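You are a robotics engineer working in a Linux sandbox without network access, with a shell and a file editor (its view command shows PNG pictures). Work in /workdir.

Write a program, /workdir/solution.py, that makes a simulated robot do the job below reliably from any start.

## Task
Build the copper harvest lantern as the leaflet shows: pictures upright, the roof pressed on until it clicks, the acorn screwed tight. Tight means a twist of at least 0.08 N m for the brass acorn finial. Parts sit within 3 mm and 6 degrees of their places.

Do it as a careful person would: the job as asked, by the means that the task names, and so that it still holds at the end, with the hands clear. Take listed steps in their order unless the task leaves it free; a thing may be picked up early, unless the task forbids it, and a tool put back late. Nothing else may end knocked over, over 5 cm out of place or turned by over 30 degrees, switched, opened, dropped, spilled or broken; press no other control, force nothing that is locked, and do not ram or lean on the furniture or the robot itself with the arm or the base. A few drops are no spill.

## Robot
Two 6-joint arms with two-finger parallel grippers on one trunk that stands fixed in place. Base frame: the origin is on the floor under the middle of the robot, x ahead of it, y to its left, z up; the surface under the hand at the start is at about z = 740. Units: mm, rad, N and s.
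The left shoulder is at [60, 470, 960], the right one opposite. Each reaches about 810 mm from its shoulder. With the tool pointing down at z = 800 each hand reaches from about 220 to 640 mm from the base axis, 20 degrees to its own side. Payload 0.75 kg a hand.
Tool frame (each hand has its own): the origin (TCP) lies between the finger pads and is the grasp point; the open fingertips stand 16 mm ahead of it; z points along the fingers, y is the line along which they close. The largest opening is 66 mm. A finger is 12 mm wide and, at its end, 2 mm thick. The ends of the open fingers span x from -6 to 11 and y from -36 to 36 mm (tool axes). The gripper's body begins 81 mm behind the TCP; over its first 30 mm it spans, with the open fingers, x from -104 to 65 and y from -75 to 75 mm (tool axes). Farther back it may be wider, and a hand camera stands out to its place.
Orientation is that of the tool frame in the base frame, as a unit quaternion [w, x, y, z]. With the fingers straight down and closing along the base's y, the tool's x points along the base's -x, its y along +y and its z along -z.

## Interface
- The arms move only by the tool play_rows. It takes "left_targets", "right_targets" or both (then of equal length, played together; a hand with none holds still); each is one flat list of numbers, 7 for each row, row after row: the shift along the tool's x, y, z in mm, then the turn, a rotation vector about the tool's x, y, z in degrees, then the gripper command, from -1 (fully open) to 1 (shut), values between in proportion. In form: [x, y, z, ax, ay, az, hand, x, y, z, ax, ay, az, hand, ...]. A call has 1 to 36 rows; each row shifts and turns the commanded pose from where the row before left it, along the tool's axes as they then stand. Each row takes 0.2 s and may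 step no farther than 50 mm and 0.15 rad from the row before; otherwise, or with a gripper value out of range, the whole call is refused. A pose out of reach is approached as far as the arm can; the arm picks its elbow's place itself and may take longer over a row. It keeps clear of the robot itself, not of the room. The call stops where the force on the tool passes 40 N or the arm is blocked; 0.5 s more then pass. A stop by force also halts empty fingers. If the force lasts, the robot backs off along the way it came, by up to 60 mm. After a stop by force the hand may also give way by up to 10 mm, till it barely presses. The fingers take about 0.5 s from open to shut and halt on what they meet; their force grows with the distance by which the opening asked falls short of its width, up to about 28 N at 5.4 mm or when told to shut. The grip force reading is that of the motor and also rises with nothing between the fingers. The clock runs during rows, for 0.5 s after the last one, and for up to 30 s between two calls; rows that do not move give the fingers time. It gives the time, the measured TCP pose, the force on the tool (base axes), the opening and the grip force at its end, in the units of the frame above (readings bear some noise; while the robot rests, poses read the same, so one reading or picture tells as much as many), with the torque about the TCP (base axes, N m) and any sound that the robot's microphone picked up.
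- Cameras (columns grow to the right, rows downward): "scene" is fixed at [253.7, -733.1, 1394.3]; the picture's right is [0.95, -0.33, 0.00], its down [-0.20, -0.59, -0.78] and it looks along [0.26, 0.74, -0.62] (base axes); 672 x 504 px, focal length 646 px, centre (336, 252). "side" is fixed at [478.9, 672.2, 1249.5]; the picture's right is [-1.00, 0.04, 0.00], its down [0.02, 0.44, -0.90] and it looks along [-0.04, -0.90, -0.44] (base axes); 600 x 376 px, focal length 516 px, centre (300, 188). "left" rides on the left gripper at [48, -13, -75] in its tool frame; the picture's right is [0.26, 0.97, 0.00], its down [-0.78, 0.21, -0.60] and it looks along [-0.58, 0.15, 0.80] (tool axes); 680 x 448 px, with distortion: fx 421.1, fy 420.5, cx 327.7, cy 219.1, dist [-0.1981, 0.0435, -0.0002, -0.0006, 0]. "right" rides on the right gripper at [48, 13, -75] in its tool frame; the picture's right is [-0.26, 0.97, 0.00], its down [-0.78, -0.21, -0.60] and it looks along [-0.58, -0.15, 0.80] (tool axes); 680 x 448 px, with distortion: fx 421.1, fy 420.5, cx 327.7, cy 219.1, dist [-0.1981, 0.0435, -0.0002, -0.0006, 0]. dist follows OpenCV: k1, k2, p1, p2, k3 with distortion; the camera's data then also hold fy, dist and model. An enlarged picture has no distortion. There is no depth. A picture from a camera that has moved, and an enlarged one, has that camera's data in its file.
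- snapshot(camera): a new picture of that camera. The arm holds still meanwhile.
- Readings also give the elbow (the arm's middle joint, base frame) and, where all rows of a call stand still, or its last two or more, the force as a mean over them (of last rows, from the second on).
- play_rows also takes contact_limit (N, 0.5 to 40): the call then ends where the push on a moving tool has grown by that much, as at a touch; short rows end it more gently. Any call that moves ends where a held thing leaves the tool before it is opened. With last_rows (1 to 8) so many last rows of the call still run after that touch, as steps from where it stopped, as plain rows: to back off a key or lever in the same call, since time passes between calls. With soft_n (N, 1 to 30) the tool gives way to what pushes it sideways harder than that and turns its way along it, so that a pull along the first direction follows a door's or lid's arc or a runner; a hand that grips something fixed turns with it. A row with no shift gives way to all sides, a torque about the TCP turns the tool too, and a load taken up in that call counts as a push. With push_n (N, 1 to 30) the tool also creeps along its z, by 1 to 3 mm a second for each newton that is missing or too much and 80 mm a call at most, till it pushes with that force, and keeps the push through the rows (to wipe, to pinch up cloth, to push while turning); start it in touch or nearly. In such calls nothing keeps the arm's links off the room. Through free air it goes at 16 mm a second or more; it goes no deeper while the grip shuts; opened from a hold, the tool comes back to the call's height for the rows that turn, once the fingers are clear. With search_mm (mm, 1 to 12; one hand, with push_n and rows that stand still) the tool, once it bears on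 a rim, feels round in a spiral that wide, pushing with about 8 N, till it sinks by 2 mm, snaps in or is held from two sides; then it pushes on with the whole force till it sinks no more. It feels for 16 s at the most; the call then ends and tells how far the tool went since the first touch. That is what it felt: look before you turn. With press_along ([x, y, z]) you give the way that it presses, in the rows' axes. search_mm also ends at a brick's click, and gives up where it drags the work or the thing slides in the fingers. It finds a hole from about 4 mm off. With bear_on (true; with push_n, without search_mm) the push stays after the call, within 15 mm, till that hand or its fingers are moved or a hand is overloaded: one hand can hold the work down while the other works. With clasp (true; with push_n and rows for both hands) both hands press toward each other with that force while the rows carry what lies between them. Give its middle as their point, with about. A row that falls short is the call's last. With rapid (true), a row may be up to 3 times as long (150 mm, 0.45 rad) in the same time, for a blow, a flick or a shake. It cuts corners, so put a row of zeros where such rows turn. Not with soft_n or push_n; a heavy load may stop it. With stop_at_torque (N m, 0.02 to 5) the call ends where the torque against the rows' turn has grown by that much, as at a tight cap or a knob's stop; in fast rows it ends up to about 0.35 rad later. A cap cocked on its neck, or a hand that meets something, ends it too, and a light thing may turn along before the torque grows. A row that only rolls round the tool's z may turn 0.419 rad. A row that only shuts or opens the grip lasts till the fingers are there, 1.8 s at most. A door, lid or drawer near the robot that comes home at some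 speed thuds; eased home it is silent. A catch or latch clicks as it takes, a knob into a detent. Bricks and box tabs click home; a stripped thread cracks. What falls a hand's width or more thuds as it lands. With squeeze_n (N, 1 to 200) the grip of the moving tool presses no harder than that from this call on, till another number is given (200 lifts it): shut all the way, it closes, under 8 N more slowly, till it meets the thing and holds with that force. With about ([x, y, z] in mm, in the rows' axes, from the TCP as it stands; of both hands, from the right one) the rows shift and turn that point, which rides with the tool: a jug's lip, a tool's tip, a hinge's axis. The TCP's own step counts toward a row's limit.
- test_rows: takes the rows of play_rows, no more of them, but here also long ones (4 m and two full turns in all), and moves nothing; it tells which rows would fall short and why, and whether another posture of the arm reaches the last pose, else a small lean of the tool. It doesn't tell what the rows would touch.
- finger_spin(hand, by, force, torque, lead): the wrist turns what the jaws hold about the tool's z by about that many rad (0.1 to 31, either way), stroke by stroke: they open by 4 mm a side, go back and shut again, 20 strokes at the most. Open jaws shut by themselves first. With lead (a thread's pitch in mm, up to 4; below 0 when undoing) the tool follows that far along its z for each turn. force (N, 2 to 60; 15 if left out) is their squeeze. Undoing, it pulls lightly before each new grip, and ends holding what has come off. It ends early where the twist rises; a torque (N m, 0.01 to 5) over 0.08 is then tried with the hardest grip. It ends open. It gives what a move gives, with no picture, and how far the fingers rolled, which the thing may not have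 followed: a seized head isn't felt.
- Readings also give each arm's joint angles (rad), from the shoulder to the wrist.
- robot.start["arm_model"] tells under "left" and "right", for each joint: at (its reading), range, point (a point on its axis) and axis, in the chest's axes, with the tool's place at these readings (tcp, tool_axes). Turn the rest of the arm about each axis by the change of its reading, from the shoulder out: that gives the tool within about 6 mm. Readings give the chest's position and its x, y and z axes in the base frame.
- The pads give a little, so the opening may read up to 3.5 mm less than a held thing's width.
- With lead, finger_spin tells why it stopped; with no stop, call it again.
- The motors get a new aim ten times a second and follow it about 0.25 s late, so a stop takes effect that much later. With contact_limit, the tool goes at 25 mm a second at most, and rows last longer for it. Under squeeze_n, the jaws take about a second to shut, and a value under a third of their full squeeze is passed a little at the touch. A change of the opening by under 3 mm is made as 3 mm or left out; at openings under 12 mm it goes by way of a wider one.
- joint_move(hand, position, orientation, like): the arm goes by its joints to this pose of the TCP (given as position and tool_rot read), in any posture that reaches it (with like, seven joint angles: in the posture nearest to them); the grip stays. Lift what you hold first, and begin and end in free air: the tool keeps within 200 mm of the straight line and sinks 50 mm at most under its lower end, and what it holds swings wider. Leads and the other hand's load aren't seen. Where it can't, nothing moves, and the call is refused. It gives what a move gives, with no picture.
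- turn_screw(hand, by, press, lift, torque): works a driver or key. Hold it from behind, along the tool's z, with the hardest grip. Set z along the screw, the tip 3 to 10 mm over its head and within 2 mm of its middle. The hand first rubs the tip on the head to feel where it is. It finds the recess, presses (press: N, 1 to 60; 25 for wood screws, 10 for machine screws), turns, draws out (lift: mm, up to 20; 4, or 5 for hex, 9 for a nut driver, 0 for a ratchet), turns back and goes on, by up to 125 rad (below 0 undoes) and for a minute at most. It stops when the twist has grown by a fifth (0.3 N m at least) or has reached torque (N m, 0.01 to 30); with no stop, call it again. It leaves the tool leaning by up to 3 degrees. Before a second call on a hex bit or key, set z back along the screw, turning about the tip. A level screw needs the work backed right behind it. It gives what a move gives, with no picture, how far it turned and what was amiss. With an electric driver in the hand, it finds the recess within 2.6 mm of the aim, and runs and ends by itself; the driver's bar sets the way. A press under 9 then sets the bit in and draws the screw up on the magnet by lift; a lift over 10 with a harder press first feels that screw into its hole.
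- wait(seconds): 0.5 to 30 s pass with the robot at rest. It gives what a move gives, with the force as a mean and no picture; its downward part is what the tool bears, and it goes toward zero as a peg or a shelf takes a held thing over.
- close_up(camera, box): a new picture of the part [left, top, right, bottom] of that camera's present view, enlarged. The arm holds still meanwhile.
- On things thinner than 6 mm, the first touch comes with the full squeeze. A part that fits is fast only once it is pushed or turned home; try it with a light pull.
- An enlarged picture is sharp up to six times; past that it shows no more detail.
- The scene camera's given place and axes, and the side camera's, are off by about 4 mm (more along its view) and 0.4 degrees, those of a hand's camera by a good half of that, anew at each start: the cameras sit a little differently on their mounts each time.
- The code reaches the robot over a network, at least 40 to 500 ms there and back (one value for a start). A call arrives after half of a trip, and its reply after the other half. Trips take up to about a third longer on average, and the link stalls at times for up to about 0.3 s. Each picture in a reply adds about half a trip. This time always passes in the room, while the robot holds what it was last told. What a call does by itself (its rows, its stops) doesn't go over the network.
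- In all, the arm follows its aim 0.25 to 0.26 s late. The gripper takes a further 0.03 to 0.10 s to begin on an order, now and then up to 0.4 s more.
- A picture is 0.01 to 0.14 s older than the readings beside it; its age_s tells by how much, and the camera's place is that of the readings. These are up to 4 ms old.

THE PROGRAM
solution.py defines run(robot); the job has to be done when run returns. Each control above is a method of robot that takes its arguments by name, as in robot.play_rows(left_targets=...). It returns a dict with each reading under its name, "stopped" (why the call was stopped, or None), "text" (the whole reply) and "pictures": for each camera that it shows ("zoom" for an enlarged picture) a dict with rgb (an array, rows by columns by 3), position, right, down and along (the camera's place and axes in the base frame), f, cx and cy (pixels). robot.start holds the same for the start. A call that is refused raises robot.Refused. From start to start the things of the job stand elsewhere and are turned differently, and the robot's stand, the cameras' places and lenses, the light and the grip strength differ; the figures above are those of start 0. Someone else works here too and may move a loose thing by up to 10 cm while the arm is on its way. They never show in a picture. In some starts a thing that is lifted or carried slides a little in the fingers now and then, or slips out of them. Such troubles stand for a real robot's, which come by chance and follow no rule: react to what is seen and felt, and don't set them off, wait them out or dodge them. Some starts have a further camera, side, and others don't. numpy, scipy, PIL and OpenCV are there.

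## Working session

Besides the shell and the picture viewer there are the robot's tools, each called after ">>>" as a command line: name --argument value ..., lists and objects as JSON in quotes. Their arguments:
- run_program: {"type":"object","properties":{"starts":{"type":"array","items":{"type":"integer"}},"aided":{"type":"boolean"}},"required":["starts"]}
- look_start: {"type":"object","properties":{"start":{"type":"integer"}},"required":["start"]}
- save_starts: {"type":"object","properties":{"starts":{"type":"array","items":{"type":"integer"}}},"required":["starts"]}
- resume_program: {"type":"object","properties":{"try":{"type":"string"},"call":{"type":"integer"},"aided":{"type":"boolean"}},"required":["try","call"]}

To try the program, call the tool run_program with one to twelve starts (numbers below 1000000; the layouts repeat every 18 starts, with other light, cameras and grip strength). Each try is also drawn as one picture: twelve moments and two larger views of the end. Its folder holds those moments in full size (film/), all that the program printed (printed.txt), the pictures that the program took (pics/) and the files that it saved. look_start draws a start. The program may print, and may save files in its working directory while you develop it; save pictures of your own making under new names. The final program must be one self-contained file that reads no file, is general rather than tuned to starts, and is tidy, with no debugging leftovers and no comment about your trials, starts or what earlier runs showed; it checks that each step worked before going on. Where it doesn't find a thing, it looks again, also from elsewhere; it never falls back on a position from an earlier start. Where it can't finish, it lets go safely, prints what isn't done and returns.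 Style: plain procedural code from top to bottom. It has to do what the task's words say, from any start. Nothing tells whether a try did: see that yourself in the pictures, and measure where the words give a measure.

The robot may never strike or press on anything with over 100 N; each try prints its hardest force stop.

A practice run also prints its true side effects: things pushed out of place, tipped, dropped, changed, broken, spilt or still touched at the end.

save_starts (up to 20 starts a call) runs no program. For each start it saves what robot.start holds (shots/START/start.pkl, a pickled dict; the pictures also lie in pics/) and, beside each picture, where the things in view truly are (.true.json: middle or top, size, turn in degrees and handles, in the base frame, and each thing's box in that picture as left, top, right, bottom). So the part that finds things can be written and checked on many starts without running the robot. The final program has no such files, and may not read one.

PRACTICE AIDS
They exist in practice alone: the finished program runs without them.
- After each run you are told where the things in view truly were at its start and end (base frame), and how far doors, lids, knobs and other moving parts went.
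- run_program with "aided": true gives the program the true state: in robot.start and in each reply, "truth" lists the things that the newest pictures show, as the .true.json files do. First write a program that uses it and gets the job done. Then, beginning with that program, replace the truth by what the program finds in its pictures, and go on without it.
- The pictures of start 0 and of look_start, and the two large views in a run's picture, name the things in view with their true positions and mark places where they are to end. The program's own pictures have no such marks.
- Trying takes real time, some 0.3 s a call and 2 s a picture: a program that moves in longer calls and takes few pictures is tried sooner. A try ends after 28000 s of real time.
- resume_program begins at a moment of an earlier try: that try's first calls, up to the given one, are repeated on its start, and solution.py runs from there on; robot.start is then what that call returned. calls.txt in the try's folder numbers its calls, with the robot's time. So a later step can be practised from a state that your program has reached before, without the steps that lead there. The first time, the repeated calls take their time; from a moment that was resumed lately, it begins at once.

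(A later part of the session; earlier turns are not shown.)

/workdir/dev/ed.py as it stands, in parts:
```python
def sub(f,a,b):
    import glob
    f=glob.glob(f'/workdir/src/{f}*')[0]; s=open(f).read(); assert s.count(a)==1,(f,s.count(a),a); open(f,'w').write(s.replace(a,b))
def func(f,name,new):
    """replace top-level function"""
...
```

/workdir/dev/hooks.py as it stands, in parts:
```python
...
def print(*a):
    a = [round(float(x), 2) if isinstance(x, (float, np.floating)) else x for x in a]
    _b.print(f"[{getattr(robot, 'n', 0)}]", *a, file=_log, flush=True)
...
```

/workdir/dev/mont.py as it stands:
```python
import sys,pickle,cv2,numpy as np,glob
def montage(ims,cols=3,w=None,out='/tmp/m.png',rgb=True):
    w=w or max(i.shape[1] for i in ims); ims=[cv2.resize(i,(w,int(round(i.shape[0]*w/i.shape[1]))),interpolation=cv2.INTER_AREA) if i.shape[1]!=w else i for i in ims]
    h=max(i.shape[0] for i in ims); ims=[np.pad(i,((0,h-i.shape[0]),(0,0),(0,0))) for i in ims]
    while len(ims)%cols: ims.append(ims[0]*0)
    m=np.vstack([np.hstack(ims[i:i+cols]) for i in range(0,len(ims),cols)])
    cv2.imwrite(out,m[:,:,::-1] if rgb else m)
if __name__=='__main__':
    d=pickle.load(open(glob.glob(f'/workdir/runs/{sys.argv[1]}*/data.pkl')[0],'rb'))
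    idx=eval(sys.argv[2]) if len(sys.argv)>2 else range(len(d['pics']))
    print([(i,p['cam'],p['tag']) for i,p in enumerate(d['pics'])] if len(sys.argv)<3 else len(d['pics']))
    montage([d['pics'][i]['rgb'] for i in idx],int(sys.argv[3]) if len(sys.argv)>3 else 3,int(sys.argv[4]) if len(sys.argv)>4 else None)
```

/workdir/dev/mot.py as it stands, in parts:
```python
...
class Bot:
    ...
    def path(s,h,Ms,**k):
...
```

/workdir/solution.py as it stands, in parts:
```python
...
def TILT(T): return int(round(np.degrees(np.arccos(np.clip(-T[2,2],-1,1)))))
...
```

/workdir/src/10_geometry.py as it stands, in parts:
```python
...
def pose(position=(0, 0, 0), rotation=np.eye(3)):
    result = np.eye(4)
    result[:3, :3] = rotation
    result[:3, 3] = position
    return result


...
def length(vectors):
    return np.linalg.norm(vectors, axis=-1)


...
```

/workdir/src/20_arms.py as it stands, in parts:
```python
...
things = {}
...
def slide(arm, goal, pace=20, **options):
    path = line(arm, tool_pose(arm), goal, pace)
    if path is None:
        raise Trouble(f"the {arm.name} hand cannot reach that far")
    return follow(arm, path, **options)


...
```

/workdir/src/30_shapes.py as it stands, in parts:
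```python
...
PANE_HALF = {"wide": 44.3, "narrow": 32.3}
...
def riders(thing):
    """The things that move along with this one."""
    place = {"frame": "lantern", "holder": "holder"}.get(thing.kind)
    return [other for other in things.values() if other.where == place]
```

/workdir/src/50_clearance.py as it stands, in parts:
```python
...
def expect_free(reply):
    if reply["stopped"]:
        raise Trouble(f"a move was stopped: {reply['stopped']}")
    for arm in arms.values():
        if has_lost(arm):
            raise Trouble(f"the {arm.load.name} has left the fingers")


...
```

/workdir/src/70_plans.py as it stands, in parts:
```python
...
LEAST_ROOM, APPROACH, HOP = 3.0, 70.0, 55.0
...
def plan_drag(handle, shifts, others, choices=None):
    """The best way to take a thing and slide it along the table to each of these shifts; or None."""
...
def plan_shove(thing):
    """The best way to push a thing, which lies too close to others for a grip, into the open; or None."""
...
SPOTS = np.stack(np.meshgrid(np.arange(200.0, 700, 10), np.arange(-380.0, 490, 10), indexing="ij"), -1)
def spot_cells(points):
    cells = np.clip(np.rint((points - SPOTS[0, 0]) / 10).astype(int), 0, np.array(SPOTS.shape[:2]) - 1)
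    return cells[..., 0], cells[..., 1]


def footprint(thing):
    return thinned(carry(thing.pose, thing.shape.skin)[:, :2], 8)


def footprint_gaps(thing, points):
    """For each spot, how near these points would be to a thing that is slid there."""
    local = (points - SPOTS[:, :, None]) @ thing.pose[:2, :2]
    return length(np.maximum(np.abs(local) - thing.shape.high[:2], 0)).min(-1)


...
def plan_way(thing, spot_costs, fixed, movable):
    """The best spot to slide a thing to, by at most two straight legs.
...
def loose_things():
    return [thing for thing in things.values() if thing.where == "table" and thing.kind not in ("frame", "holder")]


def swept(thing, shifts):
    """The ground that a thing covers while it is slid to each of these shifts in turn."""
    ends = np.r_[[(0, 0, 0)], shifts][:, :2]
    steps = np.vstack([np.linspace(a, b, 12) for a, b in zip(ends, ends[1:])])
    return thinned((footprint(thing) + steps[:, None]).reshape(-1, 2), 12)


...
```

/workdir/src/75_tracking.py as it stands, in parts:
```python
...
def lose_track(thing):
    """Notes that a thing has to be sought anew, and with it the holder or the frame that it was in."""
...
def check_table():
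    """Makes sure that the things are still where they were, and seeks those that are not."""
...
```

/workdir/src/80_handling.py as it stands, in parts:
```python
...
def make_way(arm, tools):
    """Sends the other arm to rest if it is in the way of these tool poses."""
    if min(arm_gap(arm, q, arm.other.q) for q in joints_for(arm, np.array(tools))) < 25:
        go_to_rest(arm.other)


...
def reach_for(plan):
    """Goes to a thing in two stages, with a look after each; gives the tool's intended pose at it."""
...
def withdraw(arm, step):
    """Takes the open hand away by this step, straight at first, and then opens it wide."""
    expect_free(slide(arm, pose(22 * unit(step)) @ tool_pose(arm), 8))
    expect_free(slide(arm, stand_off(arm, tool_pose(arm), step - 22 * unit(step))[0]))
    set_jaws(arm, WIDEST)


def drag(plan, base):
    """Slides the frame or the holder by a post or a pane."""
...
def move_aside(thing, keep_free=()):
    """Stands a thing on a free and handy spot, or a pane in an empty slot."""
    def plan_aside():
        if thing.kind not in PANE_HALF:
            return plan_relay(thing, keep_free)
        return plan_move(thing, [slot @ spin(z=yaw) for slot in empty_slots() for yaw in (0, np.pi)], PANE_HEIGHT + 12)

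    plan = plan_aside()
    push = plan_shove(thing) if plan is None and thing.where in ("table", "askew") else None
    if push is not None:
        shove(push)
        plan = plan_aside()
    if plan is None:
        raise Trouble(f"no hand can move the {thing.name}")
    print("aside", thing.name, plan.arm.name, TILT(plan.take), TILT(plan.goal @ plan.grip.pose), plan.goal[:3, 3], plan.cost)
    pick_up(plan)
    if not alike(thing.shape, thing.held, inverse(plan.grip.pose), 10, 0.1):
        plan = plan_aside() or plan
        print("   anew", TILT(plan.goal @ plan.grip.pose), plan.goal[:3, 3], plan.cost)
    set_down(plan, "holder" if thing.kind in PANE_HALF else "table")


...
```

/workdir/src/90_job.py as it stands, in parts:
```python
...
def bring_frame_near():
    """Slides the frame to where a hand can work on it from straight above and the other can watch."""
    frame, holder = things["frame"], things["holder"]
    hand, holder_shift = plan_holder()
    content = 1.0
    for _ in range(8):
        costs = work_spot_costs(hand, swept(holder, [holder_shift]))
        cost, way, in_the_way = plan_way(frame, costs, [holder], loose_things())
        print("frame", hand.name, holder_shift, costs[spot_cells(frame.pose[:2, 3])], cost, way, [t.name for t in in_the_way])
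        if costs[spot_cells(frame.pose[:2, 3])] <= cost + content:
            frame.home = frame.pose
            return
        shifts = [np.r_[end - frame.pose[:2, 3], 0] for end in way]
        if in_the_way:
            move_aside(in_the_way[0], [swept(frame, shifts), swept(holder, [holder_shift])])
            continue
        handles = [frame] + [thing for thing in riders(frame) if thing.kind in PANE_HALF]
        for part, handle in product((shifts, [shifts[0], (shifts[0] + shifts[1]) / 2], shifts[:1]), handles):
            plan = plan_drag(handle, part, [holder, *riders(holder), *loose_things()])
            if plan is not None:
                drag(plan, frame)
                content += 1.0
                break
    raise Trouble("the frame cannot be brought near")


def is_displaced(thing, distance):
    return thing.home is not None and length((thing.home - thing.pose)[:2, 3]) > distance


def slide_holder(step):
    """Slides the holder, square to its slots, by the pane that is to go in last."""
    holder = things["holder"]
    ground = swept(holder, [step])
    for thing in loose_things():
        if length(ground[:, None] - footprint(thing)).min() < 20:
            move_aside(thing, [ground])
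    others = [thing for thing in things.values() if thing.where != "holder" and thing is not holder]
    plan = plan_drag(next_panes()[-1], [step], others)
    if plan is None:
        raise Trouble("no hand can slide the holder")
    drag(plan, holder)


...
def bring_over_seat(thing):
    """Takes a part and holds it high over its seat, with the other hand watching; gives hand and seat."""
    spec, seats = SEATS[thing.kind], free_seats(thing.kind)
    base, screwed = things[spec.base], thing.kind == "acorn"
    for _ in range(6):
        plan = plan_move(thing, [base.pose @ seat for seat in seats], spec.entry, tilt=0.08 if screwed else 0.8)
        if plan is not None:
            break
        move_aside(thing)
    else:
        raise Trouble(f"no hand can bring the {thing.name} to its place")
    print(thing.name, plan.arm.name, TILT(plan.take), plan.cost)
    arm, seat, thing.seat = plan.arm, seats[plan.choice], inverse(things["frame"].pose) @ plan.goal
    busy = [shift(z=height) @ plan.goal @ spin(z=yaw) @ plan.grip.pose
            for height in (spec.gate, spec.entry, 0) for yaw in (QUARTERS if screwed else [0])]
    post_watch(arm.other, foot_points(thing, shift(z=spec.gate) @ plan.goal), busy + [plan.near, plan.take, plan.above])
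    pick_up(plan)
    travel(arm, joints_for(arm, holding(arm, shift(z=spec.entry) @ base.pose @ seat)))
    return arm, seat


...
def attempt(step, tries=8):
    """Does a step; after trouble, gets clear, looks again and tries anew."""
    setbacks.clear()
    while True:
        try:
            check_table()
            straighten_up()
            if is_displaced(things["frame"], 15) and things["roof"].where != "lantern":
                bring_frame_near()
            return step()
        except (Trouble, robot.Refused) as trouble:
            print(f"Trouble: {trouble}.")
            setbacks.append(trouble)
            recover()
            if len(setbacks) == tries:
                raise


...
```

```bash
cd /workdir && cat src/70_plans.py
```

```text
# ---------------------------------------------------------------- planning a move

PAD_MIDDLE, PAD_GIVE, FINGERTIP, JAW_ROOM, NARROWEST = 2.5, 0.8, 16.0, 20.0, 3.0
TILTS = np.radians([0, 10, -10, 20, -20, 30, -30, 40, -40, 44, -44, 50, -50, 55, -55, 63, -63])
ROUND = np.radians(np.arange(0, 360, 15))
QUARTERS = np.radians([0, 90, 180, 270])
SKEWS = np.radians([0, 15, 30, 45])
LEAST_ROOM, APPROACH, HOP = 3.0, 70.0, 55.0
UP = np.array([0.0, 0.0, 1.0])


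def grip_pose(point, yaw, tilt, ahead=0.0, across=PAD_MIDDLE):
    """The tool pose, tilted about its closing line, that has this point between its pads."""
    return pose(point) @ spin(z=yaw) @ spin(y=np.pi + tilt) @ shift(-across, 0, -ahead)


def low_grip(point, yaw, tilt, floor, across=PAD_MIDDLE):
    """The grip on this point that reaches as far past it as a floor at this height allows."""
    past = (point[2] - floor - 6 * abs(np.sin(tilt))) / np.cos(tilt)
    return grip_pose(point, yaw, tilt, FINGERTIP - np.clip(past, 2, 16), across)


def is_upright(place):
    return place[2, 2] > 0.9


def new_grip(thing, place, width, cost=0.0, squarer=(), room=JAW_ROOM):
    """A way to take a thing: the tool's pose in its axes, and the squarer grips into which it may turn."""
    return Record(pose=place, width=width, opening=min(WIDEST, width + room), squarer=squarer,
                  cost=cost + 4 * (1 + (thing.pose @ place)[2, 2]))


def lying_grips(thing):
    """The ways to take a round thing that lies on its side, square to its axis or askew."""
    along = np.arctan2(thing.pose[1, 2], thing.pose[0, 2])
    corners = np.vstack([one.corners for one in thing.shape.solids])
    heights = {"acorn": [12], "candle": [55, 35, 14]}.get(thing.kind, [])
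    for height, yaw, tilt, sign in product(heights, (0, np.pi), TILTS, SIGNS):
        row, point = (), carry(thing.pose, (0, 0, height))
        floor = point[2] - thing.shape.high[0] + 6 if thing.where == "askew" else TABLE + 1.5
        for skew in SKEWS:
            place = inverse(thing.pose) @ low_grip(point, along + yaw + sign * skew, tilt, floor)
            width = np.ptp(carry(inverse(place), corners)[:, 1])
            if width < 48:
                row += (new_grip(thing, place, width, 8 * skew, row),)
        yield from row[sign < 0:]


def grips(thing):
    """The ways to take a thing as it rests now."""
    if thing.kind == "ring":
        return [new_grip(thing, low_grip((0, 0, 5.8), yaw, tilt, 1.0), 56.6) for yaw, tilt in product(ROUND, TILTS)]
    if not is_upright(thing.pose):
        return lying_grips(thing)
    if thing.kind in PANE_HALF:
        return [new_grip(thing, grip_pose((x, 0, PANE_HEIGHT - 10), yaw, tilt), 3.6, abs(x) / 12 + 6 * tilt ** 2)
                for x, yaw, tilt in product((0, -14, 14), (0, np.pi), TILTS[:7])]
    if thing.kind == "frame":
        return [new_grip(thing, grip_pose((48 * a, 36 * b, 90), yaw, tilt), 14)
                for a, b, yaw, tilt in product(SIGNS, SIGNS, QUARTERS, TILTS[:9])]
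    if thing.kind == "roof":
        return [new_grip(thing, low_grip((0, 0, 47), yaw, tilt, 35.5), 35.2) for yaw, tilt in product(QUARTERS, TILTS)]
    if thing.kind == "candle":
        return [new_grip(thing, grip_pose((0, 0, 60), yaw, tilt), 40) for yaw, tilt in product(ROUND, TILTS)]
    return [new_grip(thing, low_grip((0, 0, 12), yaw, tilt, 4.5, 0), 26.5) for yaw, tilt in product(ROUND, TILTS)]


def pushes(thing, bearing):
    """The ways to set the shut fingertips just behind a thing that is to be pushed along this bearing."""
    turn, skin = spin(z=-bearing), carry(thing.pose, thing.shape.skin)
    bottom, top = skin[:, 2].min(), skin[:, 2].max()
    heights = [bottom + 6] if thing.kind == "ring" else [bottom + 9, min(bottom + 30, top - 8)]
    for height, yaw, tilt in product(heights, bearing + QUARTERS, TILTS):
        tool = grip_pose(np.r_[middle(thing)[:2], height], yaw, tilt, FINGERTIP)
        hand = carry(tool, hand_points(NARROWEST))
        gaps = carry(turn, hand[hand[:, 2] < top + 4])[:, None] - carry(turn, skin)
        back = gaps[length(gaps[..., 1:]) < 5, 0].max(initial=0) + 4
        place = inverse(thing.pose) @ pose(-back * turn[0, :3]) @ tool
        yield new_grip(thing, place, NARROWEST, back / 10 + (height - bottom) / 15, room=0.0)


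def way_room(tools, opening, others):
    """The least clearance of the hand on the straight ways through these poses.

    After repeated setbacks the fingertips may brush what lies low on the table.
    """
    least, leeway = AURA, min(4, 2 * len(setbacks[1:]))
    for a, b in zip(tools, tools[1:]):
        step = between(a, b)
        for t in np.linspace(0, 1, int(length(step[:3]) / 14) + 2):
            tool = a @ motion(step * t)
            room = hand_clearance(tool, opening, others)
            if room < LEAST_ROOM <= room + leeway:
                points = carry(tool, hand_points(opening))
                room = min(LEAST_ROOM, distance_to(others, points[points[:, 2] > TABLE + 30]) + 1)
            least = min(least, room)
            if least < LEAST_ROOM:
                return least
    return least


def room_cost(room):
    return np.inf if room < LEAST_ROOM else 12 / room


def stand_off(arm, tool, step):
    """The tool's pose a step away, and its cost; it is drawn in, square to the jaws, if need be."""
    back = unit(np.cross(tool[:3, 1], (0, 0, 1)))
    back *= np.sign(back @ (arm.shoulder - tool[:3, 3]))
    poses = np.array([pose(step + back * way) @ tool for way in (0, 25, 50, 80)])
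    costs = strain(joints_for(arm, poses)) + 0.5 * np.arange(4)
    return poses[costs.argmin()], costs.min()


def ways_to_take(thing, choices=None):
    """Each hand and grip in reach of a thing, with the tool's poses before it, at it and over it.

    A hand comes along its fingers or, if it is much tilted, also from above. After repeated
    setbacks chance has a share in the costs, so that other ways get tried.
    """
    bottom = carry(thing.pose, thing.shape.skin)[:, 2].min()
    height = 60 if thing.where == "table" else max(60, TABLE + POST_TOP + 2 - bottom)
    for arm in arms.values():
        if arm.load is thing:
            tool, grip = tool_pose(arm), Record(pose=inverse(thing.held), width=arm.opening)
            yield Record(thing=thing, arm=arm, grip=grip, near=tool, take=tool, above=tool, room=AURA, cost=0.0)
            return
    for arm, grip in product(arms.values(), choices or grips(thing)):
        take = thing.pose @ grip.pose
        cost = grip.cost + strain(joints_for(arm, np.array([take, shift(z=20) @ take]))).max()
        cost += 4 * len(setbacks[1:]) * chance.random()
        if np.isfinite(cost) and carry(take, HAND_BODY)[:, 2].min() > TABLE - 1:
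            above, last = stand_off(arm, take, UP * height)
            for extra, side in enumerate([-take[:3, 2], UP][:1 + (take[2, 2] > -0.9)]):
                near, first = stand_off(arm, take, APPROACH * side)
                if np.isfinite(first + last):
                    yield Record(thing=thing, arm=arm, grip=grip, near=near, take=take, above=above, room=None,
                                 cost=cost + max(first, last) + extra)


def plan_move(thing, goals, entry, costs=0.0, tilt=1.15):
    """The best way to take a thing and bring it to one of these poses, or None.

    It comes down from the entry's height, with the tool tilted no more than given.
    """
    goals, others, options = np.array(goals), others_than(thing), []
    for way in ways_to_take(thing):
        puts = goals @ way.grip.pose
        totals = (way.cost + costs + strain(joints_for(way.arm, puts))
                  + strain(joints_for(way.arm, shift(z=entry) @ puts)) + 4 * (1 + puts[:, 2, 2]))
        if -puts[0, 2, 2] > np.cos(tilt) and carry(puts[0], HAND_BODY)[:, 2].min() > TABLE - 1:
            options += [(totals[k], way, k) for k in np.argsort(totals)[:60] if totals[k] < np.inf]
    best, checks = Record(cost=np.inf), 0
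    for cost, way, k in sorted(options, key=lambda option: option[0]):
        if cost + 2 * room_cost(20) > best.cost or checks > 2000:
            break
        if way.room is None:
            way.room = way_room([way.near, way.take, shift(z=20) @ way.take, way.above], way.grip.opening, others)
        if cost + room_cost(way.room) < best.cost:
            put, checks = goals[k] @ way.grip.pose, checks + 1
            room = way_room([put, shift(z=entry) @ put], min(WIDEST, way.grip.width + 10), others)
            cost += room_cost(way.room) + room_cost(room)
            if cost < best.cost:
                best = Record(**{**vars(way), "cost": cost}, goal=goals[k], choice=k, entry=entry)
    return best if np.isfinite(best.cost) else None


def plan_drag(handle, shifts, others, choices=None):
    """The best way to take a thing and slide it along the table to each of these shifts; or None."""
    best = Record(cost=np.inf)
    for way in ways_to_take(handle, choices):
        tools = [way.take] + [pose(step) @ way.take for step in shifts]
        leave, cost = stand_off(way.arm, tools[-1], -APPROACH * way.take[:3, 2])
        cost += way.cost + strain(joints_for(way.arm, np.array(tools))).max()
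        if cost < best.cost and all(line(way.arm, a, b, 40) for a, b in zip(tools, tools[1:])):
            cost += room_cost(way_room([way.near, way.take], way.grip.opening, others_than(handle)))
            cost += room_cost(way_room(tools + [leave], way.grip.opening, others))
            if cost < best.cost:
                best = Record(**{**vars(way), "cost": cost}, shifts=shifts, leave=leave)
    return best if np.isfinite(best.cost) else None


def plan_shove(thing):
    """The best way to push a thing, which lies too close to others for a grip, into the open; or None."""
    others, skin, ways = others_than(thing), carry(thing.pose, thing.shape.skin), np.arange(0, 170, 10)
    plans = []
    for bearing in ROUND:
        ahead = spin(z=bearing)[:3, 0]
        rooms = np.array([min(30, distance_to(others, points), distance_to_furniture(points))
                          for points in skin + ways[:, None, None] * ahead])
        costs = np.where(np.minimum.accumulate(rooms) < min(rooms[0], 0) - 3, np.inf, ways / 40 - rooms / 3)
        k = costs.argmin()
        if rooms[k] > rooms[0] + 8:
            plan = plan_drag(thing, [(ways[k] + 4) * ahead], others, list(pushes(thing, bearing)))
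            plans += [] if plan is None else [(plan.cost + costs[k], plan)]
    return min(plans, key=lambda one: one[0])[1] if plans else None


# ---------------------------------------------------------------- planning the use of the table

SPOTS = np.stack(np.meshgrid(np.arange(200.0, 700, 10), np.arange(-380.0, 490, 10), indexing="ij"), -1)


def spot_cells(points):
    cells = np.clip(np.rint((points - SPOTS[0, 0]) / 10).astype(int), 0, np.array(SPOTS.shape[:2]) - 1)
    return cells[..., 0], cells[..., 1]


def footprint(thing):
    return thinned(carry(thing.pose, thing.shape.skin)[:, :2], 8)


def footprint_gaps(thing, points):
    """For each spot, how near these points would be to a thing that is slid there."""
    local = (points - SPOTS[:, :, None]) @ thing.pose[:2, :2]
    return length(np.maximum(np.abs(local) - thing.shape.high[:2], 0)).min(-1)


def upright_strain(arm, height, farther=0.0):
    """For each spot, the strain of a hand that points down at this height, a bit farther out."""
    away = unit(SPOTS - arm.shoulder[:2])
    tools = np.zeros((*SPOTS.shape[:2], 4, 4))
    tools[..., :2, 0], tools[..., :2, 1] = -away, away[..., ::-1] * (-1, 1)
    tools[..., :2, 3], tools[..., 2, 2:], tools[..., 3, 3] = SPOTS + farther * away, (-1, TABLE + height), 1
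    return strain(joints_for(arm, tools))


def plan_way(thing, spot_costs, fixed, movable):
    """The best spot to slide a thing to, by at most two straight legs.

    Gives the cost, the legs' ends and those movable things that are in the way.
    """
    start, reach = thing.pose[:2, 3], np.abs(thing.pose[0, :2]) @ thing.shape.high[:2]
    furniture = np.minimum(SPOTS[..., 0] - min(PLATFORM_FRONT + reach, start[0] - 12),
                           max(LEAFLET_FOOT - reach, start[0] + 12) - SPOTS[..., 0])
    gaps = np.dstack([np.min([furniture] + [footprint_gaps(thing, footprint(other)) for other in fixed], axis=0)]
                     + [footprint_gaps(thing, footprint(other)) for other in movable])

    order = np.argsort(spot_costs, axis=None)[:600:2]
    ends, turns = SPOTS.reshape(-1, 2)[order], np.r_[[start], SPOTS[::4, ::4].reshape(-1, 2)]
    least = np.clip(gaps[spot_cells(start)] - 4, 1, 16)
    first = (gaps[spot_cells(np.linspace(start, turns, 40))] < least).any(0)
    turns, first = turns[~first[:, 0]], first[~first[:, 0]]
    touched = first[:, None] | (gaps[spot_cells(np.linspace(turns[:, None], ends[None], 40))] < least).any(0)
    costs = (spot_costs.ravel()[order] + (length(turns - start)[:, None] + length(turns[:, None] - ends)) / 150
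             + 0.3 * (length(turns - start) > 0)[:, None] + 3 * touched[..., 1:].sum(-1))
    costs[touched[..., 0]] = np.inf
    if not np.isfinite(costs).any():
        return np.inf, [], []
    i, k = np.unravel_index(costs.argmin(), costs.shape)
    return costs[i, k], [turns[i], ends[k]], [other for other, hit in zip(movable, touched[i, k, 1:]) if hit]


def loose_things():
    return [thing for thing in things.values() if thing.where == "table" and thing.kind not in ("frame", "holder")]


def swept(thing, shifts):
    """The ground that a thing covers while it is slid to each of these shifts in turn."""
    ends = np.r_[[(0, 0, 0)], shifts][:, :2]
    steps = np.vstack([np.linspace(a, b, 12) for a, b in zip(ends, ends[1:])])
    return thinned((footprint(thing) + steps[:, None]).reshape(-1, 2), 12)


def plan_holder():
    """The hand that is to take the panes, and the shift of the holder that brings them in its reach."""
    holder, choices = things["holder"], []
    toward = -np.sign(holder.pose[0, 1]) * holder.pose[:3, 1] * (1, 1, 0)
    panes = sorted(riders(holder), key=lambda pane: toward @ pane.pose[:3, 3])
    for way in (0, 40, 70, 100, 130, 160, 190):
        ways = [list(ways_to_take(moved(pane, pose(way * toward) @ pane.pose))) for pane in panes[:2]]
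        for arm in arms.values():
            costs = [min((one.cost for one in options if one.arm is arm), default=np.inf) for options in ways]
            choices.append((max(costs, default=0) + way / 50 + 2 * (way > 0), arm, way * toward))
    return min(choices, key=lambda choice: choice[0])[1:]


def work_spot_costs(hand, holder_ground):
    """For each spot, how awkward it would be for this hand to build the lantern there."""
    frame = things["frame"]
    costs = upright_strain(hand, POST_TOP + PANE_HEIGHT, 40)
    costs += np.maximum(0, length(SPOTS - hand.other.shoulder[:2]) - 540) / 25 + np.maximum(0, 285 - SPOTS[..., 0]) / 15
    costs += 8 * np.maximum(0, 1 - footprint_gaps(frame, holder_ground) / 70) ** 2
    for other in loose_things():
        costs += np.clip(70 - footprint_gaps(frame, footprint(other)), 0, 40) / 30
    return costs


def lantern_strain(arm, thing):
    """How awkward it is for this hand to bring a thing over the lantern.

    Except for the acorn, a tilted hand may do; the more often the thing has been moved, the less that is trusted.
    """
    frame, roof = things["frame"], things["roof"]
    base = roof.pose @ shift(z=-ROOF_SEAT) if roof.where == "lantern" else frame.pose
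    height, worst = (230, 20) if thing.kind == "acorn" else (205, min(20, 6 + 6 * len(thing.stops)))
    tools = np.array([base @ grip_pose(height * UP, yaw, 0, across=0) for yaw in ROUND])
    return min(worst, strain(joints_for(arm, tools)).min())


def taking_strain(arm):
    """For each spot, how awkward it is for this hand to take a thing from there; far out it has to tilt."""
    distance = length(SPOTS - arm.shoulder[:2])
    return np.minimum(upright_strain(arm, 90), 8 + np.abs(distance - 560) / 25) + np.maximum(0, 350 - distance) / 20


def handy_places(thing, keep_free=()):
    """Free poses on the table from which a hand can take a thing to the lantern.

    For each hand, some of them are in its reach. Those in the scene camera's view come first,
    and those where the thing has been put before come last.
    """
    strains = [taking_strain(arm) for arm in arms.values()]
    costs = np.min([own + lantern_strain(arm, thing) for own, arm in zip(strains, arms.values())], axis=0)
    costs += np.where(SPOTS[..., 0] < 250, np.inf, np.maximum(0, 300 - SPOTS[..., 0]) / 10)
    costs += length(SPOTS - middle(thing)[:2]) / 250 + sum(4 * (length(SPOTS - spot) < 60) for spot in thing.stops)
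    scene = present_view("scene")
    costs += 4 * ~in_picture(scene, pixels(scene, np.insert(SPOTS, 2, TABLE, axis=-1)), 40)
    home = footprint(moved(things["holder"], things["holder"].home))
    crowd = [(footprint(other), 120 if other.shape.high[2] > 60 else 60) for other in others_than(thing)]
    for points, wanted in crowd + [(points, 120) for points in (*keep_free, home)]:
        gap = length(points - SPOTS[:, :, None]).min(-1) - max(thing.shape.high[:2]) * 1.2
        costs += np.where(gap < 12, np.inf, np.maximum(0, wanted - 20 - gap) / 20)
    spots, costs = SPOTS[::3, ::3].reshape(-1, 2), costs[::3, ::3].ravel()
    best = np.unique([np.argsort(costs + 2 * own[::3, ::3].ravel())[:30] for own in strains])
    best = best[costs[best] < np.inf]
    return np.array([on_table(*spots[k], yaw) for k in best for yaw in ROUND]), np.repeat(costs[best], len(ROUND))


def plan_relay(thing, keep_free=()):
    """How to stand a thing on a handy spot; failing that, how to lay it so that it can be stood up."""
    goals, costs = handy_places(thing, keep_free)
    plan = plan_move(thing, goals, HOP, costs)
    if plan is not None or is_upright(thing.pose) or thing.kind == "ring":
        return plan
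    lying = goals @ next(rest for rest in thing.shape.rests if not is_upright(rest))
    facing = np.max([dot(unit(arm.shoulder - lying[:, :3, 3]), lying[:, :3, 2]) for arm in arms.values()], axis=0)
    lying_costs = costs + 6 * (1 - facing)
    for _ in range(8):
        plan = plan_move(thing, lying, HOP, lying_costs)
        if plan is None or plan_move(moved(thing, plan.goal), goals, HOP, costs):
            break
        lying_costs[length(lying[:, :3, 3] - plan.goal[:3, 3]) < 50] = np.inf
    return plan
```

```bash
cd /workdir && cp -r src keep/src_039 && cat dev/ed.py && cat dev/lodge4.py && sed -n 1,80p dev/sym.py
```

```text
def sub(f,a,b):
    import glob
    f=glob.glob(f'/workdir/src/{f}*')[0]; s=open(f).read(); assert s.count(a)==1,(f,s.count(a),a); open(f,'w').write(s.replace(a,b))
def func(f,name,new):
    """replace top-level function"""
    import glob,re
    f=glob.glob(f'/workdir/src/{f}*')[0]; s=open(f).read()
    m=re.search(rf'^def {name}\(.*?(?=^\S|\Z)',s[:],re.S|re.M)
    # body ends at the next top-level statement
    start=m.start(); rest=s[start:]; lines=rest.split('\n'); k=1
    while k<len(lines) and (not lines[k] or lines[k][0] in ' )'): k+=1
    end=start+len('\n'.join(lines[:k]))+(1 if k<len(lines) else 0)
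    open(f,'w').write(s[:start]+(new.strip('\n')+'\n\n\n' if new.strip() else '')+s[end:])
"""why no plan: python3 dev/lodge4.py start:thing ..."""
import sys; sys.path.insert(0,'/workdir/dev')
from lodge import *
import rp; rp.__dict__['TILT']=tilt
rp.robot=Record(Refused=Exception)
def put(run):
    vs,_=load(run)
    for n,(k,p,w,a) in pickle.load(open(f'/tmp/found_{run}.pkl','rb')).items():
        things[n].pose,things[n].where,things[n].astray=p,w,a
    return vs
def limits(tools,opening,others):
    best=(99,None)
    for i,(a,b) in enumerate(zip(tools,tools[1:])):
        step=between(a,b)
        for t in np.linspace(0,1,int(length(step[:3])/14)+2):
            pts=carry(a@motion(step*t),hand_points(opening))
            for o in others: best=min(best,(distance_to([o],pts),f'{o.name}@{i}'))
            best=min(best,(distance_to_furniture(pts),f'furn@{i}'),(pts[:,2].min()-TABLE+4,f'table@{i}'))
    return best
if __name__=='__main__':
  ims=[]
  for a in sys.argv[1:]:
    s,n=a.split(':'); run='036_start'+s; vs=put(run); t=things[n]
    skin=carry(t.pose,t.shape.skin)
    print('==',a,t.where,middle(t).round(),t.pose[:3,2],{o.name:round(float(distance_to([o],skin))) for o in others_than(t) if distance_to([o],skin)<35})
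    ways=list(ways_to_take(t)); R=[]
    for w in ways[::1+len(ways)//300]: R.append((*limits([w.near,w.take,shift(z=20)@w.take,w.above],w.grip.opening,others_than(t)),w.arm.name,tilt(w.take),round(w.cost,1)))
    print(len(ways),'ways',[(round(float(r[0]),1),*r[1:]) for r in sorted(R,key=lambda r:-r[0])[:4]])
    ims+=show(vs,n,middle(t),[t],2)
  montage(ims,6)
"""symbolic run of the job: python3 dev/sym.py first last [v]  (seed<18: undisturbed)"""
import sys; sys.path.insert(0,'/workdir/dev')
import rp; from st import *
G=rp.__dict__; out=[]; S=Record(low=[],n=0)
def P(*a): out.append(' '.join(str(round(float(x),2) if isinstance(x,(float,np.floating)) else x) for x in a))
nop=lambda *a,**k:None
G.update(DEG=np.ones(6),CASE=nop,KEEP=nop,NOTE=nop,NOTES=lambda:'',SAVE=nop,TILT=tilt,print=P)
class Refused(Exception): pass
def audit(arm,q):
    tool=tool_pose(arm,q); pts=carry(tool,hand_points(arm.opening)); who=sys._getframe(2)
    names=[]
    while who and len(names)<4:
        if who.f_code.co_name not in('play','follow','slide','expect_free','f_play','settle'): names.append(who.f_code.co_name)
        who=who.f_back
    for t in things.values():
        if t is arm.load or t is S.target or t.astray or (names[0] in('stroke','roll','set_jaws','screw_acorn_tight','ease_off') and t.kind=='acorn'): continue
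        if 'drag' in names and (t is S.base or t in riders(S.base)): continue
        if 'press_roof' in names and t.kind=='roof': continue
        d=distance_to([t],pts)
        if d<1: S.low.append(f"{'<'.join(names[:3])}:{t.name}")
    if distance_to_furniture(pts)<0: S.low.append(f"{'<'.join(names[:3])}:furniture")
    if arm_gap(arm,q,arm.other.q)<-5: S.low.append(f"{'<'.join(names[:3])}:arm")
def f_play(arm,aims,**o):
    S.n+=1
    for aim in aims[::2]+[aims[-1]]:
        q=read_joints(arm,aim)
        if np.abs(q-arm.q).max()>1e-4: audit(arm,q)
        arm.q=q
    arm.aim=aims[-1]
    if arm.load is None: arm.opening=arm.asked
    else: arm.load.pose=tool_pose(arm)@arm.load.held
    if 'push_n' in o: sounds.append('snap')
    return {'stopped':None}
def f_shut(arm,thing,widths):
    k=0 if S.r.random()<.6 else S.r.integers(len(widths)); arm.asked=0; arm.opening=widths[k]; return k
def free_at(t,place,gap):
    pts=carry(place,t.shape.skin); rs=riders(t)
    return distance_to([o for o in standing() if o is not t and o not in rs],pts)>gap and pts[:,0].min()>190 and pts[:,0].max()<720 and -430<place[1,3]<520
def displace(t,reach,gap,topple):
    for _ in range(200):
        a=S.r.uniform(0,6.3); d=reach*S.r.uniform(.3,1); c=middle(t)[:2]+d*np.array([np.cos(a),np.sin(a)])
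        if topple and t.kind in('candle','acorn'): place=on_table(*c,S.r.uniform(0,6.3))@[r for r in t.shape.rests if not is_upright(r)][0]
        else: place=shift(d*np.cos(a),d*np.sin(a))@t.pose
        if free_at(t,place,gap): place_at(t,place); P('DISTURB',t.name,place[:3,3].round(),place[:3,2]); return True
def f_look(arm,thing):
    S.target=thing
    if sys._getframe(1).f_code.co_name=='reach_for' and thing.where=='table' and S.moves and S.r.random()<.15:
        S.moves-=1; old=thing.pose
        if displace(thing,100,20,False): thing.astray=True; raise Trouble('(moved)')
_pick=pick_up
def f_pick(plan):
    fresh=plan.thing.where!='hand'; _pick(plan); t=plan.thing
    if fresh and S.slips and t.kind in('candle','acorn','ring','roof') and S.r.random()<.3:
        S.slips-=1; t.pose=t.taken_at; displace(t,70 if t.kind in('candle','acorn') else 15,3,True); t.taken_at=t.pose; plan.arm.opening=0; raise Trouble('(slipped)')
def f_check():
    S.checks+=1
    if S.checks==S.shove: displace(things[S.whom],100,20,False)
    if any(t.astray for t in things.values()): look_around()
    for t in things.values(): t.astray=False
_drag=drag
def f_drag(plan,base):
    S.base=base; _drag(plan,base)
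    if base.kind=='frame' and 'noise' in sys.argv:
        for _ in range(20):
            place=shift(*S.r.normal(0,10,2))@base.pose@spin(z=S.r.normal(0,.2))
            if free_at(base,place,6): place_at(base,place); break
def f_shove(plan):
    _shove(plan); t=plan.thing; P('SHOVE',t.name); t.pose=pose(plan.shifts[0]-4*unit(plan.shifts[0]))@t.pose
_shove=shove; G['shove']=f_shove
def f_stroke(arm,acorn):
    roll(arm,STROKE_END-arm.side*arm.q[5]); acorn.twists+=[0]; return len(acorn.twists)>1
def f_view(name):
    p=G['START']['pictures'][name]; return Record(pose=picture_pose(p),focal=np.array([p['f']]*2),centre=np.array([p['cx'],p['cy']]),size=np.array(p['rgb'].shape[1::-1]))
def f_regain(arm): arm.adrift=False
G.update(learn_colours=nop,own_colour=lambda *a:0,present_view=f_view,play=f_play,shut_on=f_shut,look_at=f_look,pick_up=f_pick,check_table=f_check,drag=f_drag,stroke=f_stroke,regain_aim=f_regain,pause=nop,sag=lambda a,q:0*q,
  measure_load=nop,views_of=lambda *a:[],refit=nop,locate=nop,sits_at=lambda *a:True,snapshot=nop,find_again=nop,best_views=lambda *a:[],extra_twist=lambda *a:0)
_meet=meet_robot
def setup(st):
    G['START']=pickle.load(open(f'/workdir/shots/{st}/start.pkl','rb')); _meet(Record(start=G['START'],Refused=Refused)); k={'wide':0,'narrow':0}
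    T,E=pickle.load(open(f'/workdir/dev/lay/lay{st}.pkl','rb'))
```

```bash
cd /workdir && cat dev/lodge.py dev/lodge5.py; ls /tmp/found_* 2>/dev/null; sed -n 80,120p dev/sym.py; ls runs/039_start114; cat dev/mk.sh dev/x_c.py
```

```text
import sys; sys.path.insert(0,'/workdir/dev')
from drops import *
import drops
def palettes(run):
    f=f'/tmp/pal_{run}.pkl'
    if os.path.exists(f) and 'fresh' not in sys.argv: return pickle.load(open(f,'rb'))
    r='/workdir/runs/'+run; c=cases(r)[0]; tape=load_tape(r)
    ns=[n for n in range(1,33) if tape[n][0]=='snapshot']
    vs=open_case(r,(c[0],c[1],ns)); learn_colours(vs)
    P={n:t.palette for n,t in things.items()}; print('  survey own',{n:round(float(own_colour(best_views(t,vs),t)),2) for n,t in things.items() if n in('ring','candle','acorn')})
    pickle.dump(P,open(f,'wb')); return P
def setup(run):
    P=palettes(run); vs,names=load(run)
    for n,p in P.items(): things[n].palette=p
    for n in TRUE[run]: things[n].astray=True; things[n].pose=shift(z=-500)@things[n].pose
    return vs
if __name__=='__main__':
    ims=[]
    for run,T in TRUE.items():
        vs=setup(run)
        for n,p in T.items():
            t=things[n]; t0=time.time(); ps=likely_lodgings(t,vs)
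            print(run[9:],n,f'{time.time()-t0:.1f}s',*[f"{length(carry(q,t.shape.centre)-p):.0f}/{own_colour(best_views(moved(t,q),vs,4),moved(t,q)):.2f}" for q in ps])
            if p[2]>{'ring':748,'acorn':759,'candle':761}[n] or (n=='candle' and p[0]<210):
                a=show(vs,n,p,[moved(t,ps[0])]); cv2.putText(a[0],run[9:]+n,(3,14),0,.5,(255,255,0),1); ims+=a
    montage(ims,6)
"""table vs askew hypotheses judged on n views"""
import sys; sys.path.insert(0,'/workdir/dev')
from lodge4 import *
import re
def judge(t,place,where,vs,n):
    tr=Record(**{**vars(t),'pose':place,'where':where}); tr.views=[copy_of(v) for v in best_views(tr,vs,n)]
    refit(tr.views,[tr],FINE); return tr,showing(tr.views,tr)
def test(label,t,vs,truth=None):
    q,p=try_places(t,likely_places(t,vs),vs); q2,p2=try_lodgings(t,vs)
    a,qa=judge(t,p,'table',vs,6); b,qb=judge(t,p2,'askew',vs,6)
    g=gap_between(t.shape,a.pose,b.pose)
    print(label,t.name,f'table {q:.2f} {qa:.2f} askew {q2:.2f} {qb:.2f} gap {g[0]:.0f} {np.degrees(g[1]):.0f}','' if truth is None else f'err {length(middle(a)-truth):.0f} {length(middle(b)-truth):.0f} z {truth[2]}',flush=True)
    return (a if qa+.08>qb else b)
if sys.argv[1]=='0':
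  for run,T in TRUE.items():
    vs=setup(run)
    for n in sorted(T,key=lambda n:-things[n].shape.radius):
        r=test(run[9:],things[n],vs,np.array(T[n]))
        if length(middle(r)-T[n])<20: things[n].pose,things[n].astray=r.pose,False
else:
  for d in sorted(glob.glob('/workdir/runs/037_start*')):
    log=open(d+'/log.txt').read(); tape=load_tape(d); cs=cases(d); seen=set()
    for n,name in re.findall(r'\[(\d+)\]    find again (candle|ring|acorn)',log):
        n=int(n)
        if name in seen: continue
        seen.add(name); c=next((c for c in cs if c[1]>n),cs[-1])
        ns=[k for k in range(n-31,n+1) if tape[k][0]=='snapshot'][-14:]
        _t.clear() if '_t' in globals() else None
        vs=open_case(d,(c[0],c[1],ns)); import case; case._t.clear()
        things[name].astray=True; test(d.split('_')[-1],things[name],vs)
/tmp/found_036_start0.pkl
/tmp/found_036_start1.pkl
/tmp/found_036_start11.pkl
/tmp/found_036_start12.pkl
/tmp/found_036_start14.pkl
/tmp/found_036_start2.pkl
/tmp/found_036_start3.pkl
/tmp/found_036_start4.pkl
/tmp/found_036_start5.pkl
/tmp/found_036_start6.pkl
/tmp/found_036_start7.pkl
/tmp/found_036_start8.pkl
    T,E=pickle.load(open(f'/workdir/dev/lay/lay{st}.pkl','rb'))
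    for n,(k,p,w) in T.items(): things[n]=new_thing(n,k,p,w)
    for n,e in E.items(): cameras[n].error.value=e
    things['holder'].home=things['holder'].pose
    for a in arms.values(): a.rest=choose_rest(a); a.q=a.rest.copy(); a.friction=0*a.friction; a.aim=links(a,a.q)[2]; a.adrift=False
G['FRICTION']=0*FRICTION
def one(seed):
    out.clear(); S.low=[]; S.n=0; S.target=S.base=None; S.r=np.random.default_rng(seed); S.moves=S.slips=int(seed>=18); t0=time.time(); S.checks=0; S.shove=S.r.integers(2,12) if seed>=180 else -1; S.whom='holder' if seed>=360 else 'frame'
    if seed>=180: S.moves=S.slips=0
    G['survey']=lambda:setup(seed%18); G['meet_robot']=nop
    G['robot']=Record(Refused=Refused)
    try: run(None)
    except Exception as e:
        import traceback; out.append('CRASH '+traceback.format_exc()[-600:])
    h=things['holder']; off=length((h.pose-h.home)[:2,3])
    bad=[l for l in out if l.startswith(('Trouble','CRASH')) and '(' not in l[:10]]
    print(seed,seed%18,'ok  ' if out[-1].endswith('built.') else 'FAIL',f'{time.time()-t0:.0f}s',things['frame'].pose[:2,3].round(),'aside',sum(l.startswith('aside') for l in out),f'holder off {off:.0f}' if off>20 else '',*dict.fromkeys(bad),*dict.fromkeys(S.low),flush=True)
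    if 'v' in sys.argv: print('\n'.join(l[:170] for l in out if not l.startswith(' ')))
if __name__=='__main__':
    for seed in (range(int(sys.argv[1]),int(sys.argv[2])+1) if sys.argv[1].isdigit() else eval(sys.argv[1])): one(seed)
calls.txt
cases.txt
film
film.png
fit_054.jpg
log.txt
pics
printed.txt
solution.py
state_032.pkl
state_039.pkl
state_045.pkl
state_054.pkl
state_066.pkl
state_070.pkl
state_075.pkl
state_090.pkl
state_096.pkl
state_100.pkl
state_154.pkl
state_160.pkl
tape.pkl
#!/bin/bash
# dev/mk.sh "'029_start25',545,10"  -> solution.py that resumes
echo "ARGS=($1)" > /workdir/dev/x_args.py; python3 /workdir/dev/build.py keep x_c x_args
def resumed(r, RUN, N, first, lost=None):
    load_state(r, RUN, N); take_readings(r.start); sounds.append('heard: snap')
    for c in cameras.values(): c.table = c.table.astype(np.float32)
    if lost:
        lose_track(things[lost])
        for a in arms.values(): lose_aim(a); a.asked = WIDEST
    try:
        for name, step in STEPS[first:]: print('STEP', name); attempt(step)
        print('built')
    except Trouble as t: print('Giving up', t)
    leave_tidy()
def run(r): resumed(r, *ARGS)
```

```bash
cd /workdir && python3 - <<'E'
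import sys; sys.path.insert(0,'dev')
from ed import *
func('80','shove','''
def slide_frame(way):
    """Slides the frame along as much of this way as one grip allows; tells whether there is such a grip."""
    frame, holder = things["frame"], things["holder"]
    shifts = [np.r_[end - frame.pose[:2, 3], 0] for end in way]
    handles = [frame] + [thing for thing in riders(frame) if thing.kind in PANE_HALF]
    for part, handle in product((shifts, [shifts[0], (shifts[0] + shifts[1]) / 2], shifts[:1]), handles):
        plan = plan_drag(handle, part, [holder, *riders(holder), *loose_things()])
        if plan is not None:
            drag(plan, frame)
            return True
    return False


def slide_frame_off(thing):
    """Slides the open frame away from a thing that lies close to it; tells whether it could."""
    frame = things["frame"]
    gaps = footprint_gaps(frame, footprint(thing))
    if things["roof"].where == "lantern" or gaps[spot_cells(frame.pose[:2, 3])] > 90:
        return False
    costs = np.maximum(0, 140 - gaps) / 10 + length(SPOTS - frame.pose[:2, 3]) / 100
    way = plan_way(frame, costs, [things["holder"], thing], loose_things())
    return bool(way[1]) and not way[2] and slide_frame(way[1])


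def shove(thing):
    """Pushes a thing into the open with the fingertips, and finds it there; tells whether it could."""
    plan = plan_shove(thing)
    if plan is None:
        return False
    print("   shove", plan.thing.name, plan.arm.name, TILT(plan.take), plan.shifts[0], plan.cost)
    make_way(plan.arm, [pose(plan.shifts[0]) @ plan.take, plan.leave])
    take = reach_for(plan)
    lose_track(thing)
    expect_free(slide(plan.arm, pose(plan.shifts[0]) @ take, 4, free=False))
    withdraw(plan.arm, -APPROACH * take[:3, 2])
    check_table()
    return True
''')
sub('80','''    push = plan_shove(thing) if plan is None and thing.where in ("table", "askew") else None
    if push is not None:
        shove(push)
        plan = plan_aside()
''','''    for make_room in (shove, slide_frame_off):
        if plan is None and thing.where in ("table", "askew") and make_room(thing):
            plan = plan_aside()
''')
sub('90','''        shifts = [np.r_[end - frame.pose[:2, 3], 0] for end in way]
        if in_the_way:
            move_aside(in_the_way[0], [swept(frame, shifts), swept(holder, [holder_shift])])
            continue
        handles = [frame] + [thing for thing in riders(frame) if thing.kind in PANE_HALF]
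        for part, handle in product((shifts, [shifts[0], (shifts[0] + shifts[1]) / 2], shifts[:1]), handles):
            plan = plan_drag(handle, part, [holder, *riders(holder), *loose_things()])
            if plan is not None:
                drag(plan, frame)
                content += 1.0
                break
''','''        if in_the_way:
            move_aside(in_the_way[0], [swept(frame, shifts), swept(holder, [holder_shift])])
        elif slide_frame(shifts):
            content += 1.0
''')
sub('90','cost, way, in_the_way = plan_way(','cost, shifts, in_the_way = plan_way(')
sub('90','cost, way, [t.name','cost, shifts, [t.name')
sub('80','''def slide_frame(way):
    """Slides the frame along as much of this way as one grip allows; tells whether there is such a grip."""
    frame, holder = things["frame"], things["holder"]
    shifts = [np.r_[end - frame.pose[:2, 3], 0] for end in way]
''','''def slide_frame(shifts):
    """Slides the frame along as much of a way of two legs as one grip allows; tells whether there is a grip."""
    frame, holder = things["frame"], things["holder"]
''')
sub('80','''    way = plan_way(frame, costs, [things["holder"], thing], loose_things())
    return bool(way[1]) and not way[2] and slide_frame(way[1])''','''    cost, shifts, _ = plan_way(frame, costs, [things["holder"], thing, *loose_things()], [])
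    return np.isfinite(cost) and slide_frame(shifts)''')
sub('70',"Gives the cost, the legs' ends and those","Gives the cost, the shifts to the legs' ends and those")
sub('70','''    return costs[i, k], [turns[i], ends[k]], [other for other, hit in zip(movable, touched[i, k, 1:]) if hit]''','''    shifts = [np.r_[end - start, 0] for end in (turns[i], ends[k])]
    return costs[i, k], shifts, [other for other, hit in zip(movable, touched[i, k, 1:]) if hit]''')
sub('90','''def slide_holder(step):''','''def keep_frame_near():
    if is_displaced(things["frame"], 15) and things["roof"].where != "lantern":
        bring_frame_near()


def slide_holder(step):''')
sub('90','''            if is_displaced(things["frame"], 15) and things["roof"].where != "lantern":
                bring_frame_near()
            return step()''','''            keep_frame_near()
            return step()''')
sub('90','''        move_aside(thing)
    else:''','''        move_aside(thing)
        keep_frame_near()
    else:''')
E
grep -n "plan_way" src/*.py dev/*.py | head; sed -i 's/^def f_shove(plan):/def f_shove(t):/; s/^    _shove(plan); t=plan.thing; P(.SHOVE.,t.name); t.pose=pose(plan.shifts\[0\]-4\*unit(plan.shifts\[0\]))@t.pose/    plan=plan_shove(t)\n    if plan is None: return False\n    _shove(t); P("SHOVE",t.name); t.pose=pose(plan.shifts[0]-4*unit(plan.shifts[0]))@t.pose; return True/' dev/sym.py; grep -n -A5 "def f_shove" dev/sym.py; sed -n 1,30p dev/rp.py; cat dev/hooks.py
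```

```text
src/70_plans.py:228:def plan_way(thing, spot_costs, fixed, movable):
src/80_handling.py:125:    cost, shifts, _ = plan_way(frame, costs, [things["holder"], thing, *loose_things()], [])
src/90_job.py:23:        cost, shifts, in_the_way = plan_way(frame, costs, [holder], loose_things())
dev/pl2.py:13:    cost,way,block=plan_way(f,C,[things['holder']],loose_things())
dev/pl3.py:4:    cost,way,block=plan_way(f,work_spot_costs(),[things['holder']],loose_things())
67:def f_shove(t):
68-    plan=plan_shove(t)
69-    if plan is None: return False
70-    _shove(t); P("SHOVE",t.name); t.pose=pose(plan.shifts[0]-4*unit(plan.shifts[0]))@t.pose; return True
71-_shove=shove; G['shove']=f_shove
72-def f_stroke(arm,acorn):
"""offline replay helpers"""
import os; os.environ["OMP_NUM_THREADS"]=os.environ["OPENBLAS_NUM_THREADS"]="1"
import glob,pickle,sys,time,json
for f in sorted(glob.glob('/workdir/src/[0-9]*.py')): exec(compile(open(f).read(),f,'exec'))
cv2.setNumThreads(1)
np.set_printoptions(precision=2,suppress=True,linewidth=200)
from mont import montage
from kin import truth
class End(Exception): pass
def run_dir(d): return d if '/' in d else sorted(glob.glob(f'/workdir/runs/{d}*'))[0]
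def load_pic(f): return {**json.load(open(f[:-3]+'json')),'rgb':cv2.imread(f)[...,::-1].copy()}
def load_tape(d):
    d=run_dir(d); f=open(d+'/tape.pkl','rb'); out=[]
    while True:
        try: out.append(pickle.load(f))
        except Exception: break
    files=sorted(glob.glob(d+'/pics/*.png'),key=lambda f:int(os.path.basename(f).split('_')[0]))
    for _,_,reply in out:
        for k,p in reply.get('pictures',{}).items():
            f=next((f for f in files if k in os.path.basename(f)),None)
            if f: files.remove(f)
            p['file']=f
    return out
def decode(reply):
    if 'pictures' in reply: reply={**reply,'pictures':{k:{**p,'rgb':cv2.imread(p['file'])[...,::-1].copy()} for k,p in reply['pictures'].items()}}
    return reply
def old_survey(st):
    d=f'/workdir/runs/01{2+(st>8)}_start{st}'
    meet_robot(Record(start=pickle.load(open(f'/workdir/shots/{st}/start.pkl','rb'))))
    fs=[f for f in sorted(glob.glob(d+'/pics/*.png')) if '/000_' not in f]


# ---------------------------------------------------------------- development only
import pickle as _pickle, time as _time, traceback as _tb
class _Tape:
    def __init__(s, r): s.r = r; s.start = r.start; s.Refused = r.Refused; s.f = open('tape.pkl', 'wb'); s.n = 0; s.put('start', {}, r.start)
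    def put(s, name, kw, reply):
        reply = dict(reply)
        if 'pictures' in reply:
            reply['pictures'] = {k: {**p, 'rgb': None} for k, p in reply['pictures'].items()}
        reply.pop('truth', None); _pickle.dump((name, {k: (len(v) if k.endswith('targets') else v) for k, v in kw.items()}, reply), s.f); s.f.flush()
    def __getattr__(s, name):
        def call(**kw):
            s.n += 1
            try: reply = getattr(s.r, name)(**kw)
            except s.Refused as e: s.put(name, kw, {'refused': str(e)}); raise
            s.put(name, kw, reply); return reply
        return call
_run = run
import builtins as _b
_log = open('log.txt', 'a') if not os.environ.get('NOLOG') else None
def print(*a):
    a = [round(float(x), 2) if isinstance(x, (float, np.floating)) else x for x in a]
    _b.print(f"[{getattr(robot, 'n', 0)}]", *a, file=_log, flush=True)
def run(r):
    np.set_printoptions(precision=2, suppress=True, linewidth=200)
    cv2.setNumThreads(1); t = _time.process_time()
    try: _run(r if type(r).__name__ == 'Replay' else _Tape(r))
    except Exception as e: print(_tb.format_exc()); _b.print('CRASH', repr(e)[:150])
    print('cpu', round(_time.process_time() - t))
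def save_state(path=None):
    import copy
    keep = [(c, c.wide) for c in cameras.values()]; shapes = [(t, t.shape) for t in things.values()]
    for c, w in keep: c.wide = Record(camera=c, given=w.given, focal=w.focal, centre=w.centre, size=w.size)
    for t, _ in shapes: t.shape = None
    _pickle.dump((arms, cameras, things), open(path or f'state_{robot.n:03d}.pkl', 'wb'))
    for c, w in keep: c.wide = w
    for t, s in shapes: t.shape = s
def load_state(r, run, n):
    global robot
    import glob
    robot = r
    for table, saved in zip((arms, cameras, things), _pickle.load(open(glob.glob(f'/workdir/runs/{run}*/state_{n:03d}.pkl')[0], 'rb'))):
        table.clear(); table.update(saved)
    for t in things.values(): t.shape = SHAPES[t.kind]; t.stops = getattr(t, "stops", [])
_make_view = make_view
def make_view(name, picture):
    v = _make_view(name, picture); v.n = getattr(robot, 'n', 0); return v
```

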